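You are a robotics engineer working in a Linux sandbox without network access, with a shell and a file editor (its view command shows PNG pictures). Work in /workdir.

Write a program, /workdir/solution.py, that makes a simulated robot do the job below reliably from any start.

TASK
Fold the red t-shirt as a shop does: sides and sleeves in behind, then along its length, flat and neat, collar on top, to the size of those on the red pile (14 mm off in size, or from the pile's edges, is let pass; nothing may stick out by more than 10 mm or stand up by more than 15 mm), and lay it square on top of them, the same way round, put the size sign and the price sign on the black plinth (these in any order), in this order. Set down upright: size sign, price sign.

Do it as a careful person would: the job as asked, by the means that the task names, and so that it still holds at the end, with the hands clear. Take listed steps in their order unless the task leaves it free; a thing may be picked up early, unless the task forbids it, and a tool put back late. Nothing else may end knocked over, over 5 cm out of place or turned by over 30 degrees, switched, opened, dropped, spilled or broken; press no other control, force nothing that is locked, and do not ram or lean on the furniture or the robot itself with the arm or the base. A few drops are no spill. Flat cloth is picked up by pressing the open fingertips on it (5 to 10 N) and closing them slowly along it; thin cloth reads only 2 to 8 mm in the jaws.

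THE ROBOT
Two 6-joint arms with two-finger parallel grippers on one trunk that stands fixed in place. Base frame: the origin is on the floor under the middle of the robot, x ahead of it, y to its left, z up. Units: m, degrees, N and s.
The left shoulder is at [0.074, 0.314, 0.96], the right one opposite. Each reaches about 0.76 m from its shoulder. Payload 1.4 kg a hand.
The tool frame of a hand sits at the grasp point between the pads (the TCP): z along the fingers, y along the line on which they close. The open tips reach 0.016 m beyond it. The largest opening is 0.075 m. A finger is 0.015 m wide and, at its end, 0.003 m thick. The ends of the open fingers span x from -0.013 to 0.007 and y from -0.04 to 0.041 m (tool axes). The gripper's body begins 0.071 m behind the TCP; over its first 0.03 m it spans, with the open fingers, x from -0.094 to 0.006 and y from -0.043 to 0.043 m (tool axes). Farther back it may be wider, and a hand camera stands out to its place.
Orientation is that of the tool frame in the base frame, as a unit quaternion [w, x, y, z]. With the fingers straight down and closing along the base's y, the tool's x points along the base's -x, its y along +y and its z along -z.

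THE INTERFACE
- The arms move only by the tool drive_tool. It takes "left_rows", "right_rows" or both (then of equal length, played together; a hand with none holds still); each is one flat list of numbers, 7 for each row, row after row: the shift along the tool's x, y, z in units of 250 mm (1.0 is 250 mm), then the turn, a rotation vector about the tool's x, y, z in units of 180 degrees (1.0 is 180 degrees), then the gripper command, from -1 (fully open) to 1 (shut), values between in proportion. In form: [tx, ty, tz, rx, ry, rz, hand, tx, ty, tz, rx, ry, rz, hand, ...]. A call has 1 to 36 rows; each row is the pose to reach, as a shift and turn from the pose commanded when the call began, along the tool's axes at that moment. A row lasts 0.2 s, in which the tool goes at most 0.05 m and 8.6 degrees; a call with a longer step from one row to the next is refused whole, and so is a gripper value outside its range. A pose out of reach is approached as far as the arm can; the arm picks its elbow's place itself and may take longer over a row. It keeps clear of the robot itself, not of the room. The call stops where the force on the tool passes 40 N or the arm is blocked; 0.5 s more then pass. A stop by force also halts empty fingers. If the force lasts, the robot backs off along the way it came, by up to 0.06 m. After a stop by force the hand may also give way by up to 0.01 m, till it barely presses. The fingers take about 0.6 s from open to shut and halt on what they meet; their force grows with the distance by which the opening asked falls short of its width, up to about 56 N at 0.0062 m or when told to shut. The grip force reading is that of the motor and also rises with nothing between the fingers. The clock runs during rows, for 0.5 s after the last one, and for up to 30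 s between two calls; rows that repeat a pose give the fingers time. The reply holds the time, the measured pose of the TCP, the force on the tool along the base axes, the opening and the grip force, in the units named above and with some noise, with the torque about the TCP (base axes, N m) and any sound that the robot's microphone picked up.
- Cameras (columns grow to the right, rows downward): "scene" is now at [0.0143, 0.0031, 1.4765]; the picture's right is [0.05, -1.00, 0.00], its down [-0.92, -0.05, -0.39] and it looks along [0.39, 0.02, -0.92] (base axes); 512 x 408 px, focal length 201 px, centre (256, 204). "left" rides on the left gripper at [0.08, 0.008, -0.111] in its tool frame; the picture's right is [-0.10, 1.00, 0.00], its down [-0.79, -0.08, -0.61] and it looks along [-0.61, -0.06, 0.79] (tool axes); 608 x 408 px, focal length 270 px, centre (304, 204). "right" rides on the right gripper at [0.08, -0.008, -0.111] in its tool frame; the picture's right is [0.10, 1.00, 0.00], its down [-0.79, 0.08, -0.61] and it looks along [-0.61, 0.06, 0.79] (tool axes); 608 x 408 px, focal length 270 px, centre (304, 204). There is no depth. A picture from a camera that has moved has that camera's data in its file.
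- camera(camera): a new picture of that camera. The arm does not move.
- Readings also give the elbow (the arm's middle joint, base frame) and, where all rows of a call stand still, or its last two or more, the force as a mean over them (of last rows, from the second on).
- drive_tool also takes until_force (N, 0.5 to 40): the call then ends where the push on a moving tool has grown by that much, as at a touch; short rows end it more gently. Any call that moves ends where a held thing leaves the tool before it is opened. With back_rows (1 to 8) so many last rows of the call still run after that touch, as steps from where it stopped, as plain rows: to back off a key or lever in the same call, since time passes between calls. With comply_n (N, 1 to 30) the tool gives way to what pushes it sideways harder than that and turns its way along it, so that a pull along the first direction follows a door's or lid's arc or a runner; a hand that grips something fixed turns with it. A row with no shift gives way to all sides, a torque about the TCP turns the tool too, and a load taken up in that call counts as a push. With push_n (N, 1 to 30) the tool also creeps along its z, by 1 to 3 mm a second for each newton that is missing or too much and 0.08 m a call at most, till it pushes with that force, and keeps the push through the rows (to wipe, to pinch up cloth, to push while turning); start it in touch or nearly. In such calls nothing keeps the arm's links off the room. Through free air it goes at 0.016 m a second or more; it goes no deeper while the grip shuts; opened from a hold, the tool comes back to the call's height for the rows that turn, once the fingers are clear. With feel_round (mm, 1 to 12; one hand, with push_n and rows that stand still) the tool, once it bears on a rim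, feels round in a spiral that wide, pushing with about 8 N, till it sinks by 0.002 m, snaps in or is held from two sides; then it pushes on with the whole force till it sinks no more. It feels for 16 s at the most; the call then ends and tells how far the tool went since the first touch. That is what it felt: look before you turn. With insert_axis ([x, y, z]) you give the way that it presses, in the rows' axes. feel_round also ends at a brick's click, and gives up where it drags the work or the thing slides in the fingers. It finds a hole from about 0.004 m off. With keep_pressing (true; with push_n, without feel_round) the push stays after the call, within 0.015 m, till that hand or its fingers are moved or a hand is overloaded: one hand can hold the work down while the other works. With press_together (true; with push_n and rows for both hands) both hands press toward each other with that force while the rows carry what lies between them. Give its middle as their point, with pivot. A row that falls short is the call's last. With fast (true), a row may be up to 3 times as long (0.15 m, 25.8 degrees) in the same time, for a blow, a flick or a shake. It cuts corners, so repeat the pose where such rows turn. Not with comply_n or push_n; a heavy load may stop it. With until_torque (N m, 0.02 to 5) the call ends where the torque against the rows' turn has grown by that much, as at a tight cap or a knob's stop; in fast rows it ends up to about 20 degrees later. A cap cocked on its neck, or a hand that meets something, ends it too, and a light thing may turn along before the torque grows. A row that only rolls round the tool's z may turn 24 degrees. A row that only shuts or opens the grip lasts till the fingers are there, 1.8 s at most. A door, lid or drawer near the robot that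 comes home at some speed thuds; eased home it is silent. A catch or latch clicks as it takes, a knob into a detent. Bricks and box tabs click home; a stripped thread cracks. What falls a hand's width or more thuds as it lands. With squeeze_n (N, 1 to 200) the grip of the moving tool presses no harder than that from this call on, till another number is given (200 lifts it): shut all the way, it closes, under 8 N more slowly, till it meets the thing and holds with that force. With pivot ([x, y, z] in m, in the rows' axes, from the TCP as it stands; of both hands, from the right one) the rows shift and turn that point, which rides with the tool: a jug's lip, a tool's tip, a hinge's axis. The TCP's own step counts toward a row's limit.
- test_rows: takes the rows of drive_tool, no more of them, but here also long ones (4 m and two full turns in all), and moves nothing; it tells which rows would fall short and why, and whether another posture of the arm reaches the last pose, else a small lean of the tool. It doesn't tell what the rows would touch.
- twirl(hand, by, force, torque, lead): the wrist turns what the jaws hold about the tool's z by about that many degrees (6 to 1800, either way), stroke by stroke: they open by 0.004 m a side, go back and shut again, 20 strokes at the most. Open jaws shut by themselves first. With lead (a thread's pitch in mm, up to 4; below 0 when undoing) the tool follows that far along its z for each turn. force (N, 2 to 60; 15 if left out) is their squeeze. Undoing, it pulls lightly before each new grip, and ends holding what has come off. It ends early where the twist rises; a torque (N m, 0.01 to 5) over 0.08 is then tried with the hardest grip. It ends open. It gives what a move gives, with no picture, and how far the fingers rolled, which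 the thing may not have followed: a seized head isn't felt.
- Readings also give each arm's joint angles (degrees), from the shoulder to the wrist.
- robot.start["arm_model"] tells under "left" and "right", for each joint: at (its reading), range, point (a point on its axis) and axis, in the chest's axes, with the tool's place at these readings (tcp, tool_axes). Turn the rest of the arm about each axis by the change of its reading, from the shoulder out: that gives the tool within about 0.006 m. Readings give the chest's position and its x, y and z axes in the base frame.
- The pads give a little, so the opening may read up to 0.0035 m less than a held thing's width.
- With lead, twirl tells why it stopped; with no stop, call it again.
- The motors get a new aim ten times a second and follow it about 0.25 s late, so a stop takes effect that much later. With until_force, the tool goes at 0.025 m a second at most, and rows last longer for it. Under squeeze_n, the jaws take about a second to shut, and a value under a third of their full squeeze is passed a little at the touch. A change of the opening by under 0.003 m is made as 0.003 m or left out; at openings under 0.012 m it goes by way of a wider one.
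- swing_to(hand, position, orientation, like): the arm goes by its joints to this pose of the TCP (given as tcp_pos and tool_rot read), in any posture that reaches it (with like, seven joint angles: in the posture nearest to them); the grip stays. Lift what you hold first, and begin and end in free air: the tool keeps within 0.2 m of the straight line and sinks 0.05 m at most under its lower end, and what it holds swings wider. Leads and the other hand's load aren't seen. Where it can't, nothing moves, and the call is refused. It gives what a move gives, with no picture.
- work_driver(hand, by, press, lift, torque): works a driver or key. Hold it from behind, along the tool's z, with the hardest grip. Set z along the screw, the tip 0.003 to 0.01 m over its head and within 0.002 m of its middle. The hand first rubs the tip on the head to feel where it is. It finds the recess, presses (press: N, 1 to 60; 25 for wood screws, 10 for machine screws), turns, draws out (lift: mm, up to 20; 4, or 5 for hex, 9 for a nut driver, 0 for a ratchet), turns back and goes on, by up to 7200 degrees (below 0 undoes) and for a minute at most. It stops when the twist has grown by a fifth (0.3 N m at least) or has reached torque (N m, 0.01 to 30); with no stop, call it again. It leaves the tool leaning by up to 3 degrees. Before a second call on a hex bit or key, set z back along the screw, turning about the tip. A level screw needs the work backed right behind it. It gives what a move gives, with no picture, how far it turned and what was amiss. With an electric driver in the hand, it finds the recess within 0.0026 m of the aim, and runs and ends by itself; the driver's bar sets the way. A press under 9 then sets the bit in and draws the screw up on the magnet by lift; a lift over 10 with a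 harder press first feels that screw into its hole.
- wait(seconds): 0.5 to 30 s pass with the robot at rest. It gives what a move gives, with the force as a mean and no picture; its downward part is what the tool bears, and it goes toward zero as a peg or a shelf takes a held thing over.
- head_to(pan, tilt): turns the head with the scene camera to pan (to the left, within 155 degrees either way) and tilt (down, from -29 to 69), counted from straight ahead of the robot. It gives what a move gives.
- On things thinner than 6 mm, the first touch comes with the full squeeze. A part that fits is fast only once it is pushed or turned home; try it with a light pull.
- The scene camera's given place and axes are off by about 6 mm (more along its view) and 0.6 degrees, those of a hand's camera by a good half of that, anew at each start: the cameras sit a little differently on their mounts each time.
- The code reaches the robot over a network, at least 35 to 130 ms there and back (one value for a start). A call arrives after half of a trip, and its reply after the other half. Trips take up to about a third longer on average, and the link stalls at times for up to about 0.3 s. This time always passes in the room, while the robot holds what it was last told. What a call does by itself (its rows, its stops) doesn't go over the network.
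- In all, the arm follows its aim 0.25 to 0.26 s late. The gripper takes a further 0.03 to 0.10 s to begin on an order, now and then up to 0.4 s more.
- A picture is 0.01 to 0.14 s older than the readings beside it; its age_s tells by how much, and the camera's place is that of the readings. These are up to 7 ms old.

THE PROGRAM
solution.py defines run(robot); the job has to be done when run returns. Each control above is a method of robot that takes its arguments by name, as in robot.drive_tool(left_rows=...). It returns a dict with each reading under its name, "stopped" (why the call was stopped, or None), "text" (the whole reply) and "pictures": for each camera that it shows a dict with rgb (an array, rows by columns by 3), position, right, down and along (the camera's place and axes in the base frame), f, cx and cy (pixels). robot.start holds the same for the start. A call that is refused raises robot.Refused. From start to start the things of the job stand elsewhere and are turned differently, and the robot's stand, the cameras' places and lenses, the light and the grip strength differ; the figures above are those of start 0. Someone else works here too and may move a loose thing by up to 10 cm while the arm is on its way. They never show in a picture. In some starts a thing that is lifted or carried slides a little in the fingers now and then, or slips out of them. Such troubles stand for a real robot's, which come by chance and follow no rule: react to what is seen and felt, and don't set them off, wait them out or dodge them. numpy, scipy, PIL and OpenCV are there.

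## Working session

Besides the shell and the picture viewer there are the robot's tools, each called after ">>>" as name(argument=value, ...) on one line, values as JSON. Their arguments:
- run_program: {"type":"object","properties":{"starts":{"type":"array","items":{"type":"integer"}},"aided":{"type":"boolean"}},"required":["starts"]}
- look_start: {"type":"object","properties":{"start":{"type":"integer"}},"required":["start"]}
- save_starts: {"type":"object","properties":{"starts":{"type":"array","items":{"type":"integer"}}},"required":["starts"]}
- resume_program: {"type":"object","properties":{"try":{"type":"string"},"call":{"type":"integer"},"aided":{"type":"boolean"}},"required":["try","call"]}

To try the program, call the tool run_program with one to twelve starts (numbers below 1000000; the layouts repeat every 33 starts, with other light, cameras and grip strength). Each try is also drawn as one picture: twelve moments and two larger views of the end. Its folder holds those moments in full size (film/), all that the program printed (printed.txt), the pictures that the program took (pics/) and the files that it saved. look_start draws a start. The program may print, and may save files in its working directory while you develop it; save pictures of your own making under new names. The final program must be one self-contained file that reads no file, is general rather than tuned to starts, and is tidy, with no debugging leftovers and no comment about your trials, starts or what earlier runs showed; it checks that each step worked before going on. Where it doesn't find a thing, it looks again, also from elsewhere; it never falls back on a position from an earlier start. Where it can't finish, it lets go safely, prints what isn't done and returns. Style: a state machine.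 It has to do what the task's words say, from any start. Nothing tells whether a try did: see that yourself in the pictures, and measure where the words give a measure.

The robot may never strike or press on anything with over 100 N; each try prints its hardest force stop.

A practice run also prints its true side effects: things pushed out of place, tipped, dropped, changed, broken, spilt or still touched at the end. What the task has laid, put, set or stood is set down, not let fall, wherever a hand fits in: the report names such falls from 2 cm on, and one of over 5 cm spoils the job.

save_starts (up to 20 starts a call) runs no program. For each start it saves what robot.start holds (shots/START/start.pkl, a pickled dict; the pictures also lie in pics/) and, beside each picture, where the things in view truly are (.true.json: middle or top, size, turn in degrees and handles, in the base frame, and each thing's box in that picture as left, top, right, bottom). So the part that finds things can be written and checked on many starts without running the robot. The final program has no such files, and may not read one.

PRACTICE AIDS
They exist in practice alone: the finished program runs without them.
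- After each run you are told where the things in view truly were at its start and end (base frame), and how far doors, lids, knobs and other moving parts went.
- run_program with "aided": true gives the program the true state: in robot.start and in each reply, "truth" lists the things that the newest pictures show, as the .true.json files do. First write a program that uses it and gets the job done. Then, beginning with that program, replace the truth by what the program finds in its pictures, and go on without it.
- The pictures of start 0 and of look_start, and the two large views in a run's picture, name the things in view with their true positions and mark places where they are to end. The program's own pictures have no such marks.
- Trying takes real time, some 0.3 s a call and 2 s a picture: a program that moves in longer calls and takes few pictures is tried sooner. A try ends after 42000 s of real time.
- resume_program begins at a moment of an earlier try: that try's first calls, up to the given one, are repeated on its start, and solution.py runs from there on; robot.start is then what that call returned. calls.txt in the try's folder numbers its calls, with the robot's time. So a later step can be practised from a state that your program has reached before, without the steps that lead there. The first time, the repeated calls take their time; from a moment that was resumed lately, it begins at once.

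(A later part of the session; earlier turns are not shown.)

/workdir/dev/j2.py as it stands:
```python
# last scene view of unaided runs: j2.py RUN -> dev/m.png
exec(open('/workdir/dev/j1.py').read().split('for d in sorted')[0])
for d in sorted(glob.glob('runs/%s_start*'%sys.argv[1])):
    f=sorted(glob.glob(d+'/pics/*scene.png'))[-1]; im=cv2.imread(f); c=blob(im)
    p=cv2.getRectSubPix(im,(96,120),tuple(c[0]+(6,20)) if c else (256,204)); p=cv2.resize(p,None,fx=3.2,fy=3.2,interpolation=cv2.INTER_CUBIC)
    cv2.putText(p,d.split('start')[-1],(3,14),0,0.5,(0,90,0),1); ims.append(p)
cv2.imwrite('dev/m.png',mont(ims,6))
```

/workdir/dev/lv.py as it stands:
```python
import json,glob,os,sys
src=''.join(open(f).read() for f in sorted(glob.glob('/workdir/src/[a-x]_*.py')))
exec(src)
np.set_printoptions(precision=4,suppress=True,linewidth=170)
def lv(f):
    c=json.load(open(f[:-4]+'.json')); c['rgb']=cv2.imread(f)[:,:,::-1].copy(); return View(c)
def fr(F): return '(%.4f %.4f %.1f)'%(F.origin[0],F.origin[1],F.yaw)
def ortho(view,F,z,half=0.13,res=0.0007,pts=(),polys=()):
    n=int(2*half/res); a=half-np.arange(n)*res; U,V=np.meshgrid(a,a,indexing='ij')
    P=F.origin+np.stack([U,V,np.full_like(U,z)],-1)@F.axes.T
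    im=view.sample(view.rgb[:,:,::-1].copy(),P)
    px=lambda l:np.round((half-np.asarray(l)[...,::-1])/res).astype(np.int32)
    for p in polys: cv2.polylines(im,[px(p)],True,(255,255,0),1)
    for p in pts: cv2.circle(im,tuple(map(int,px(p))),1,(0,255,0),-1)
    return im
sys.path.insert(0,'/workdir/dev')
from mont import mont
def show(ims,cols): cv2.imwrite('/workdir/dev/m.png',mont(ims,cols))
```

View /workdir/dev/m.png

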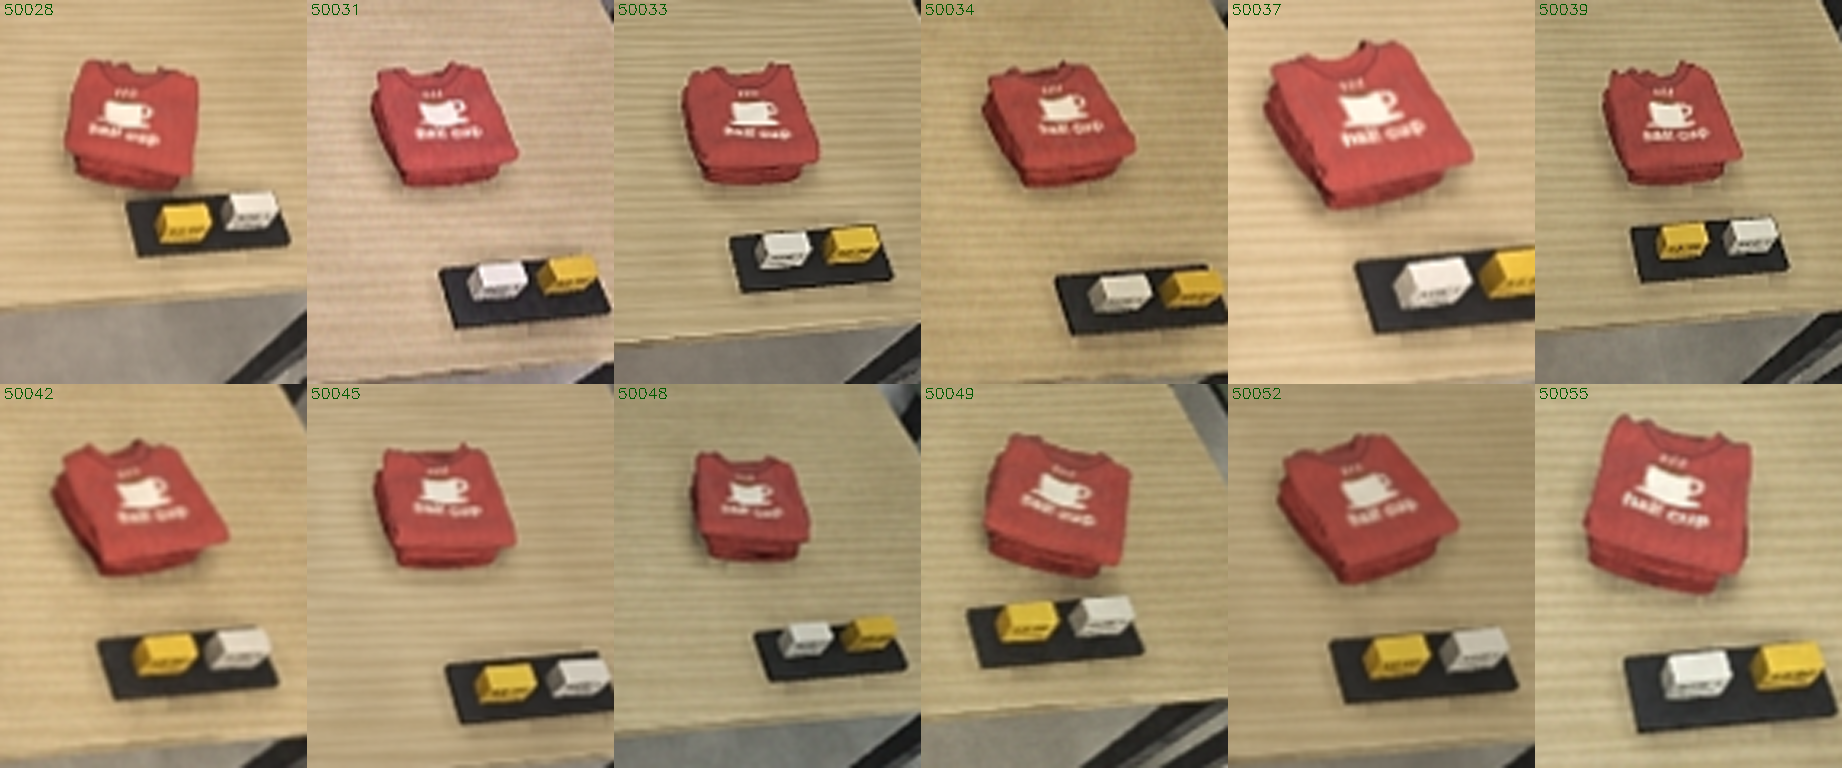

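>>> run_program(starts=[50029,50032,50036,50040,50043,50046,50050,50051,50054,50057,50058,50060], aided=false)

```text
start 50029: the program ran to its end; ended at 616 s after 311 calls; force stops 0; side effects: none; picture: runs/125_start50029/film.png
truly, at the start (base frame, m): red t-shirt middle [0.494, -0.059, 0.742], its own corners (two of the hem, then the upper outer ends) [[0.298, -0.172, 0.742], [0.327, 0.095, 0.745], [0.604, 0.14, 0.743], [0.558, -0.276, 0.743]], the middle of its top edge [0.653, -0.076, 0.742], 100% lying open; size sign middle [0.399, 0.316, 0.761], turned -104.0 degrees; black plinth top [0.315, -0.44, 0.755], turned -90.0 degrees; price sign middle [0.472, 0.218, 0.761], turned -118.0 degrees; folded red t-shirt middle [0.488, -0.425, 0.77], turned -94.0 degrees; folded red t-shirt middle [0.484, -0.426, 0.75], turned -97.0 degrees
truly, at the end (base frame, m): red t-shirt middle [0.483, -0.419, 0.791], its own corners (two of the hem, then the upper outer ends) [[0.548, -0.417, 0.791], [0.538, -0.454, 0.789], [0.519, -0.384, 0.794], [0.483, -0.453, 0.788]], the middle of its top edge [0.571, -0.435, 0.782], 28% lying open; size sign middle [0.313, -0.487, 0.776], turned 90.0 degrees; black plinth top [0.315, -0.44, 0.755], turned -90.0 degrees; price sign middle [0.312, -0.4, 0.776], turned 90.0 degrees; folded red t-shirt middle [0.489, -0.419, 0.77], turned -100.0 degrees; folded red t-shirt middle [0.487, -0.428, 0.75], turned -98.0 degrees
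The job is done.

start 50032: the program ran to its end; ended at 569 s after 281 calls; force stops 0; side effects: none; picture: runs/125_start50032/film.png
truly, at the start (base frame, m): red t-shirt middle [0.548, 0.011, 0.742], its own corners (two of the hem, then the upper outer ends) [[0.374, -0.134, 0.742], [0.358, 0.134, 0.745], [0.622, 0.225, 0.743], [0.649, -0.19, 0.743]], the middle of its top edge [0.708, 0.021, 0.742], 100% lying open; size sign middle [0.422, 0.243, 0.761], turned 159.0 degrees; black plinth top [0.365, -0.34, 0.755], turned -90.0 degrees; price sign middle [0.642, 0.322, 0.761], turned -140.0 degrees; folded red t-shirt middle [0.58, -0.283, 0.77], turned -81.0 degrees; folded red t-shirt middle [0.578, -0.275, 0.75], turned -83.0 degrees
truly, at the end (base frame, m): red t-shirt middle [0.577, -0.288, 0.791], its own corners (two of the hem, then the upper outer ends) [[0.637, -0.282, 0.791], [0.648, -0.3, 0.791], [0.574, -0.234, 0.796], [0.599, -0.322, 0.79]], the middle of its top edge [0.663, -0.281, 0.782], 28% lying open; size sign middle [0.354, -0.3, 0.776], turned 89.0 degrees; black plinth top [0.365, -0.34, 0.755], turned -90.0 degrees; price sign middle [0.353, -0.385, 0.776], turned 88.0 degrees
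The job is done.

start 50036: the program ran to its end; ended at 689 s after 334 calls; force stops 0; side effects: none; picture: runs/125_start50036/film.png
truly, at the start (base frame, m): red t-shirt middle [0.545, -0.064, 0.742], its own corners (two of the hem, then the upper outer ends) [[0.355, -0.188, 0.742], [0.371, 0.08, 0.745], [0.644, 0.139, 0.743], [0.62, -0.278, 0.743]], the middle of its top edge [0.705, -0.074, 0.742], 100% lying open; size sign middle [0.438, 0.274, 0.761], turned -99.0 degrees; black plinth top [0.415, -0.44, 0.755], turned -90.0 degrees; price sign middle [0.478, 0.122, 0.761], turned 170.0 degrees
truly, at the end (base frame, m): red t-shirt middle [0.567, -0.526, 0.79], its own corners (two of the hem, then the upper outer ends) [[0.621, -0.536, 0.789], [0.613, -0.589, 0.79], [0.602, -0.499, 0.794], [0.593, -0.565, 0.787]], the middle of its top edge [0.642, -0.556, 0.782], 30% lying open; size sign middle [0.421, -0.483, 0.776], turned 91.0 degrees; black plinth top [0.415, -0.44, 0.755], turned -90.0 degrees; price sign middle [0.419, -0.396, 0.776], turned -89.0 degrees; folded red t-shirt middle [0.574, -0.528, 0.77], turned -108.0 degrees; folded red t-shirt middle [0.572, -0.539, 0.75], turned -107.0 degrees
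The job is done.

start 50040: the program ran to its end; ended at 580 s after 277 calls; force stops 0; side effects: none; picture: runs/125_start50040/film.png
truly, at the start (base frame, m): red t-shirt middle [0.472, 0.08, 0.742], its own corners (two of the hem, then the upper outer ends) [[0.332, -0.098, 0.742], [0.261, 0.162, 0.745], [0.502, 0.305, 0.743], [0.612, -0.099, 0.743]], the middle of its top edge [0.628, 0.122, 0.742], 100% lying open; size sign middle [0.324, 0.356, 0.761], turned -120.0 degrees; black plinth top [0.315, -0.29, 0.755], turned -90.0 degrees; price sign middle [0.452, 0.443, 0.761], turned -40.0 degrees; folded red t-shirt middle [0.466, -0.319, 0.77], turned -82.0 degrees; folded red t-shirt middle [0.464, -0.312, 0.75], turned -85.0 degrees
truly, at the end (base frame, m): red t-shirt middle [0.465, -0.313, 0.79], its own corners (two of the hem, then the upper outer ends) [[0.532, -0.302, 0.792], [0.535, -0.357, 0.79], [0.479, -0.268, 0.794], [0.481, -0.345, 0.785]], the middle of its top edge [0.55, -0.315, 0.782], 29% lying open; size sign middle [0.318, -0.334, 0.776], turned 92.0 degrees; black plinth top [0.315, -0.29, 0.755], turned -90.0 degrees; price sign middle [0.318, -0.246, 0.776], turned -92.0 degrees; folded red t-shirt middle [0.473, -0.314, 0.77], turned -93.0 degrees; folded red t-shirt middle [0.47, -0.317, 0.75], turned -91.0 degrees
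The job is done.

start 50043: the program ran to its end; ended at 594 s after 304 calls; force stops 0; side effects: none; picture: runs/125_start50043/film.png
truly, at the start (base frame, m): red t-shirt middle [0.465, 0.016, 0.742], its own corners (two of the hem, then the upper outer ends) [[0.294, -0.133, 0.742], [0.272, 0.136, 0.745], [0.535, 0.232, 0.743], [0.569, -0.185, 0.743]], the middle of its top edge [0.625, 0.029, 0.742], 100% lying open; size sign middle [0.387, 0.221, 0.761], turned -12.0 degrees; black plinth top [0.315, -0.34, 0.755], turned -90.0 degrees; price sign middle [0.313, 0.262, 0.761], turned 66.0 degrees; folded red t-shirt middle [0.455, -0.413, 0.77], turned -98.0 degrees; folded red t-shirt middle [0.452, -0.416, 0.75], turned -101.0 degrees
truly, at the end (base frame, m): red t-shirt middle [0.447, -0.417, 0.791], its own corners (two of the hem, then the upper outer ends) [[0.505, -0.431, 0.79], [0.508, -0.459, 0.791], [0.471, -0.362, 0.793], [0.453, -0.44, 0.785]], the middle of its top edge [0.526, -0.436, 0.782], 28% lying open; size sign middle [0.311, -0.303, 0.776], turned -90.0 degrees; black plinth top [0.315, -0.34, 0.755], turned -90.0 degrees; price sign middle [0.31, -0.386, 0.776], turned 89.0 degrees; folded red t-shirt middle [0.456, -0.415, 0.77], turned -104.0 degrees; folded red t-shirt middle [0.452, -0.425, 0.75], turned -102.0 degrees
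The job is done.

start 50046: the program ran to its end; ended at 645 s after 318 calls; force stops 0; side effects: none; picture: runs/125_start50046/film.png
truly, at the start (base frame, m): red t-shirt middle [0.509, -0.09, 0.742], its own corners (two of the hem, then the upper outer ends) [[0.317, -0.212, 0.742], [0.337, 0.057, 0.745], [0.611, 0.112, 0.743], [0.581, -0.305, 0.743]], the middle of its top edge [0.669, -0.102, 0.742], 100% lying open; size sign middle [0.367, 0.215, 0.761], turned 1.0 degrees; black plinth top [0.365, -0.44, 0.755], turned -90.0 degrees; price sign middle [0.372, 0.287, 0.761], turned 145.0 degrees; folded red t-shirt middle [0.52, -0.454, 0.77], turned -72.0 degrees; folded red t-shirt middle [0.517, -0.447, 0.75], turned -75.0 degrees
truly, at the end (base frame, m): red t-shirt middle [0.518, -0.457, 0.791], its own corners (two of the hem, then the upper outer ends) [[0.577, -0.413, 0.791], [0.588, -0.472, 0.789], [0.531, -0.412, 0.794], [0.536, -0.489, 0.788]], the middle of its top edge [0.607, -0.435, 0.782], 29% lying open; size sign middle [0.359, -0.399, 0.776], turned -91.0 degrees; black plinth top [0.365, -0.44, 0.755], turned -90.0 degrees; price sign middle [0.358, -0.488, 0.776], turned 90.0 degrees; folded red t-shirt middle [0.528, -0.451, 0.77], turned -77.0 degrees; folded red t-shirt middle [0.527, -0.445, 0.75], turned -77.0 degrees
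The job is done.

start 50050: the program ran to its end; ended at 664 s after 336 calls; force stops 0; side effects: none; picture: runs/125_start50050/film.png
truly, at the start (base frame, m): red t-shirt middle [0.473, -0.021, 0.742], its own corners (two of the hem, then the upper outer ends) [[0.327, -0.194, 0.742], [0.265, 0.068, 0.745], [0.511, 0.202, 0.743], [0.607, -0.204, 0.743]], the middle of its top edge [0.63, 0.016, 0.742], 100% lying open; size sign middle [0.247, 0.277, 0.761], turned -47.0 degrees; black plinth top [0.265, -0.39, 0.755], turned -90.0 degrees; price sign middle [0.406, 0.27, 0.761], turned -65.0 degrees
truly, at the end (base frame, m): red t-shirt middle [0.407, -0.481, 0.791], its own corners (two of the hem, then the upper outer ends) [[0.471, -0.482, 0.791], [0.462, -0.522, 0.789], [0.44, -0.444, 0.794], [0.411, -0.51, 0.787]], the middle of its top edge [0.496, -0.502, 0.782], 29% lying open; size sign middle [0.26, -0.431, 0.776], turned -91.0 degrees; black plinth top [0.265, -0.39, 0.755], turned -90.0 degrees; price sign middle [0.261, -0.346, 0.776], turned 89.0 degrees; folded red t-shirt middle [0.418, -0.48, 0.77], turned -103.0 degrees; folded red t-shirt middle [0.414, -0.49, 0.75], turned -101.0 degrees
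clear_room: the sign is no longer under the fingers
The job is done.

start 50051: the program ran to its end; ended at 660 s after 314 calls; force stops 0; side effects: none; picture: runs/125_start50051/film.png
truly, at the start (base frame, m): red t-shirt middle [0.458, -0.104, 0.742], its own corners (two of the hem, then the upper outer ends) [[0.282, -0.247, 0.742], [0.269, 0.022, 0.745], [0.535, 0.109, 0.743], [0.555, -0.309, 0.743]], the middle of its top edge [0.618, -0.096, 0.742], 100% lying open; size sign middle [0.339, 0.4, 0.761], turned -74.0 degrees; black plinth top [0.265, -0.44, 0.755], turned -90.0 degrees; price sign middle [0.273, 0.266, 0.761], turned -132.0 degrees
truly, at the end (base frame, m): red t-shirt middle [0.408, -0.467, 0.79], its own corners (two of the hem, then the upper outer ends) [[0.472, -0.485, 0.79], [0.449, -0.54, 0.79], [0.441, -0.418, 0.795], [0.406, -0.515, 0.788]], the middle of its top edge [0.479, -0.504, 0.785], 29% lying open; size sign middle [0.265, -0.399, 0.776], turned -91.0 degrees; black plinth top [0.265, -0.44, 0.755], turned -90.0 degrees; price sign middle [0.255, -0.485, 0.776], turned 90.0 degrees; folded red t-shirt middle [0.416, -0.477, 0.77], turned -118.0 degrees; folded red t-shirt middle [0.414, -0.48, 0.75], turned -115.0 degrees
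The job is done.

start 50054: the program ran to its end; ended at 670 s after 328 calls; force stops 0; side effects: none; picture: runs/125_start50054/film.png
truly, at the start (base frame, m): red t-shirt middle [0.439, -0.088, 0.742], its own corners (two of the hem, then the upper outer ends) [[0.24, -0.197, 0.742], [0.277, 0.07, 0.745], [0.554, 0.107, 0.743], [0.497, -0.308, 0.743]], the middle of its top edge [0.598, -0.111, 0.742], 100% lying open; size sign middle [0.375, 0.163, 0.761], turned -49.0 degrees; black plinth top [0.265, -0.49, 0.755], turned -90.0 degrees; price sign middle [0.565, 0.15, 0.761], turned 113.0 degrees; folded red t-shirt middle [0.443, -0.471, 0.77], turned -123.0 degrees; folded red t-shirt middle [0.44, -0.465, 0.75], turned -125.0 degrees
truly, at the end (base frame, m): red t-shirt middle [0.416, -0.454, 0.791], its own corners (two of the hem, then the upper outer ends) [[0.477, -0.475, 0.791], [0.461, -0.502, 0.79], [0.46, -0.429, 0.794], [0.414, -0.489, 0.789]], the middle of its top edge [0.489, -0.502, 0.782], 28% lying open; size sign middle [0.269, -0.535, 0.776], turned -90.0 degrees; black plinth top [0.265, -0.49, 0.755], turned -90.0 degrees; price sign middle [0.268, -0.447, 0.776], turned 89.0 degrees; folded red t-shirt middle [0.424, -0.458, 0.77], turned -118.0 degrees; folded red t-shirt middle [0.42, -0.463, 0.75], turned -117.0 degrees
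The job is done.

start 50057: the program ran to its end; ended at 611 s after 296 calls; force stops 0; side effects: none; picture: runs/125_start50057/film.png
truly, at the start (base frame, m): red t-shirt middle [0.433, 0.02, 0.742], its own corners (two of the hem, then the upper outer ends) [[0.256, -0.122, 0.742], [0.245, 0.147, 0.745], [0.511, 0.233, 0.743], [0.529, -0.185, 0.743]], the middle of its top edge [0.593, 0.027, 0.742], 100% lying open; size sign middle [0.266, 0.311, 0.761], turned 3.0 degrees; black plinth top [0.265, -0.39, 0.755], turned -90.0 degrees; price sign middle [0.389, 0.278, 0.761], turned 78.0 degrees
truly, at the end (base frame, m): red t-shirt middle [0.445, -0.433, 0.791], its own corners (two of the hem, then the upper outer ends) [[0.504, -0.451, 0.79], [0.484, -0.484, 0.79], [0.484, -0.404, 0.794], [0.441, -0.479, 0.79]], the middle of its top edge [0.527, -0.475, 0.782], 30% lying open; size sign middle [0.263, -0.433, 0.776], turned -90.0 degrees; black plinth top [0.265, -0.39, 0.755], turned -90.0 degrees; price sign middle [0.261, -0.347, 0.776], turned -92.0 degrees; folded red t-shirt middle [0.451, -0.437, 0.77], turned -114.0 degrees; folded red t-shirt middle [0.449, -0.445, 0.75], turned -112.0 degrees
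The job is done.

start 50058: the program ran to its end; ended at 613 s after 303 calls; force stops 0; side effects: none; picture: runs/125_start50058/film.png
truly, at the start (base frame, m): red t-shirt middle [0.474, 0.036, 0.742], its own corners (two of the hem, then the upper outer ends) [[0.286, -0.092, 0.742], [0.297, 0.177, 0.745], [0.569, 0.241, 0.743], [0.553, -0.177, 0.743]], the middle of its top edge [0.634, 0.029, 0.742], 100% lying open; size sign middle [0.47, 0.286, 0.761], turned -9.0 degrees; black plinth top [0.365, -0.34, 0.755], turned -90.0 degrees; price sign middle [0.569, 0.391, 0.761], turned 51.0 degrees
truly, at the end (base frame, m): red t-shirt middle [0.508, -0.445, 0.791], its own corners (two of the hem, then the upper outer ends) [[0.564, -0.452, 0.789], [0.57, -0.482, 0.789], [0.519, -0.388, 0.794], [0.531, -0.476, 0.785]], the middle of its top edge [0.6, -0.451, 0.782], 29% lying open; size sign middle [0.363, -0.383, 0.776], turned -89.0 degrees; black plinth top [0.365, -0.34, 0.755], turned -90.0 degrees; price sign middle [0.364, -0.299, 0.776], turned -91.0 degrees; folded red t-shirt middle [0.522, -0.441, 0.77], turned -94.0 degrees; folded red t-shirt middle [0.521, -0.443, 0.75], turned -94.0 degrees
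The job is done.

start 50060: the program ran to its end; ended at 536 s after 270 calls; force stops 0; side effects: none; picture: runs/125_start50060/film.png
truly, at the start (base frame, m): red t-shirt middle [0.52, 0.085, 0.742], its own corners (two of the hem, then the upper outer ends) [[0.317, -0.017, 0.742], [0.363, 0.249, 0.745], [0.641, 0.277, 0.743], [0.571, -0.135, 0.743]], the middle of its top edge [0.678, 0.058, 0.742], 100% lying open; size sign middle [0.317, 0.37, 0.761], turned 116.0 degrees; black plinth top [0.315, -0.29, 0.755], turned -90.0 degrees; price sign middle [0.5, 0.466, 0.761], turned -26.0 degrees; folded red t-shirt middle [0.501, -0.23, 0.77], turned -77.0 degrees; folded red t-shirt middle [0.498, -0.221, 0.75], turned -80.0 degrees
truly, at the end (base frame, m): red t-shirt middle [0.505, -0.225, 0.791], its own corners (two of the hem, then the upper outer ends) [[0.566, -0.199, 0.79], [0.577, -0.241, 0.79], [0.528, -0.18, 0.794], [0.519, -0.269, 0.789]], the middle of its top edge [0.593, -0.21, 0.782], 28% lying open; size sign middle [0.324, -0.333, 0.776], turned 93.0 degrees; black plinth top [0.315, -0.29, 0.755], turned -90.0 degrees; price sign middle [0.321, -0.247, 0.776], turned -88.0 degrees
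The job is done.
```

```bash
cd /workdir && python3 dev/k1.py 125 && cp dev/m.png dev/ka.png && python3 dev/j2.py 125 && python3 -c "
import cv2,numpy as np
a,b=cv2.imread('dev/ka.png'),cv2.imread('dev/m.png'); b=cv2.resize(b,(a.shape[1],b.shape[0])); cv2.imwrite('dev/m.png',np.vstack([a,b]))"
```

```text
50029 dz -2 far L 82 R 80 right -81 overhang -1
50032 dz 0 far L 73 R 78 right -90 overhang 3
50036 dz -8 far L 81 R 78 right -82 overhang 4
50040 dz 0 far L 80 R 83 right -84 overhang -2
50043 dz 16 far L 77 R 85 right -84 overhang -0
50046 dz 16 far L 77 R 82 right -84 overhang 4
50050 dz -4 far L 77 R 79 right -84 overhang 4
50051 dz 10 far L 80 R 75 right -80 overhang 3
50054 dz 6 far L 78 R 74 right -81 overhang 1
50057 dz -12 far L 86 R 81 right -83 overhang 1
50058 dz 4 far L 74 R 73 right -87 overhang 7
50060 dz 8 far L 86 R 80 right -80 overhang -3
```

View /workdir/dev/m.png

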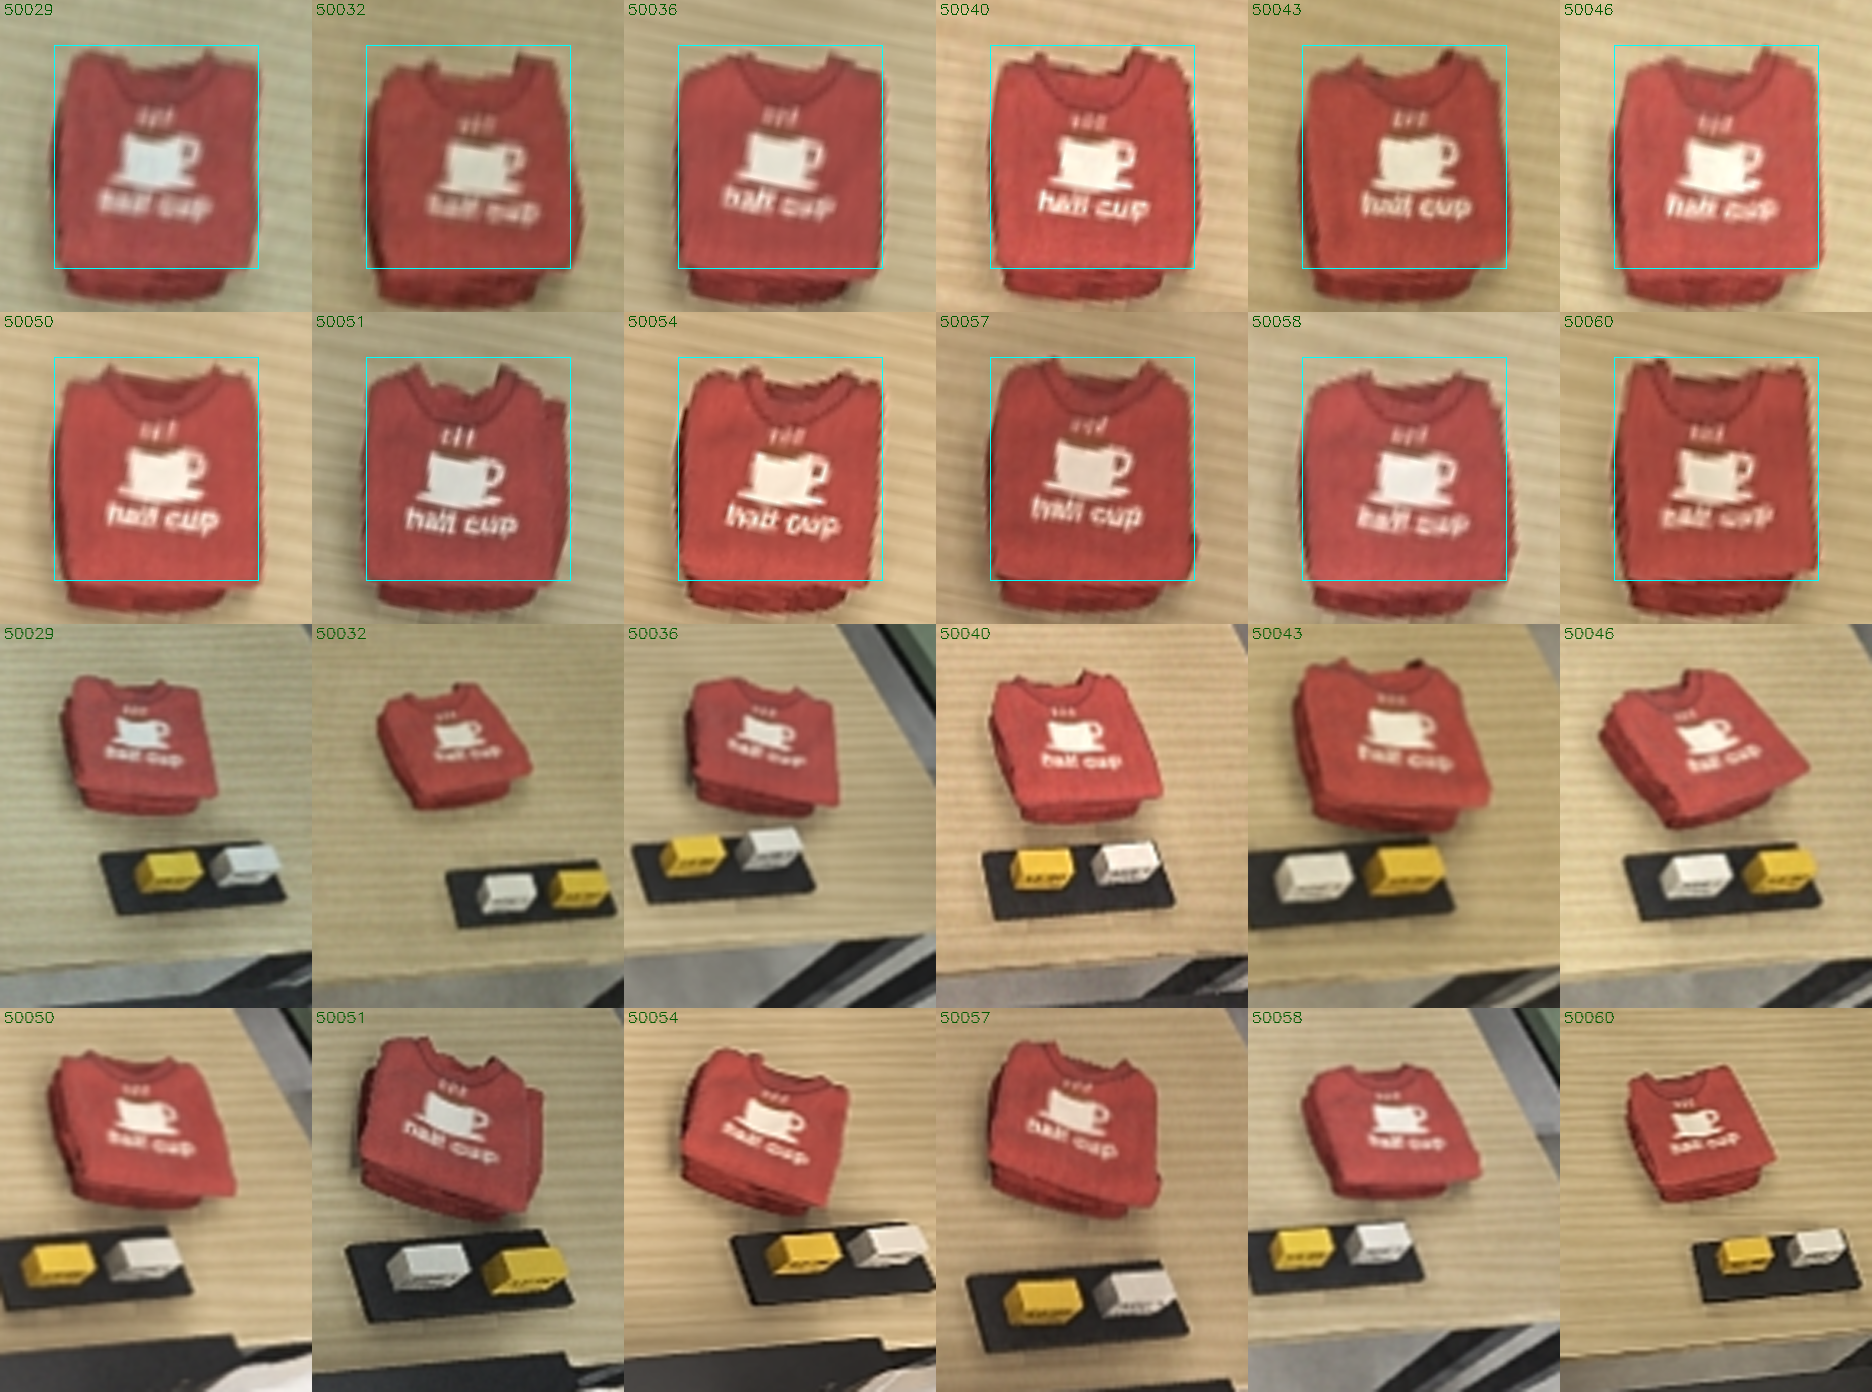

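```bash
cd /workdir && cmp solution.py old/final_e.py && wc -l solution.py && ls && ls dev | head -100
```

```text
1708 solution.py
__pycache__
dev
old
pics
runs
shots
solution.py
src
start0
b.sh
bb.sh
c.py
cal.py
cal2.py
cal3.py
cal4.py
counter
dbg.py
e1.py
e10.py
e11.py
e12.py
e13.py
e14.py
e15.py
e16.py
e17.py
e18.py
e19.py
e2.py
e20.py
e21.py
e22.py
e23.py
e24.py
e25.py
e26.py
e27.py
e28.py
e29.py
e3.py
e30.py
e31.py
e32.py
e33.py
e34.py
e35.py
e36.py
e37.py
e4.py
e40.py
e41.py
e42.py
e5.py
e50.py
e51.py
e52.py
e53.py
e6.py
e7.py
e8.py
e9.py
ed.py
fake.py
fake2.py
final.py
fz.sh
g.sh
h11.py
h12.py
h14.py
h15.py
h16.py
h17.py
h18.py
h19.py
h20.py
h21.py
h22.py
h23.py
h24.py
h25.py
h26.py
h27.py
h28.py
h29.py
h30.py
h31.py
h32.py
h33.py
h34.py
h35.py
h36.py
h37.py
h38.py
h39.py
h40.py
h41.py
h42.py
h43.py
h44.py
h45.py
h46.py
h47.py
h48.py
h49.py
h50.py
h51.py
h52.py
```

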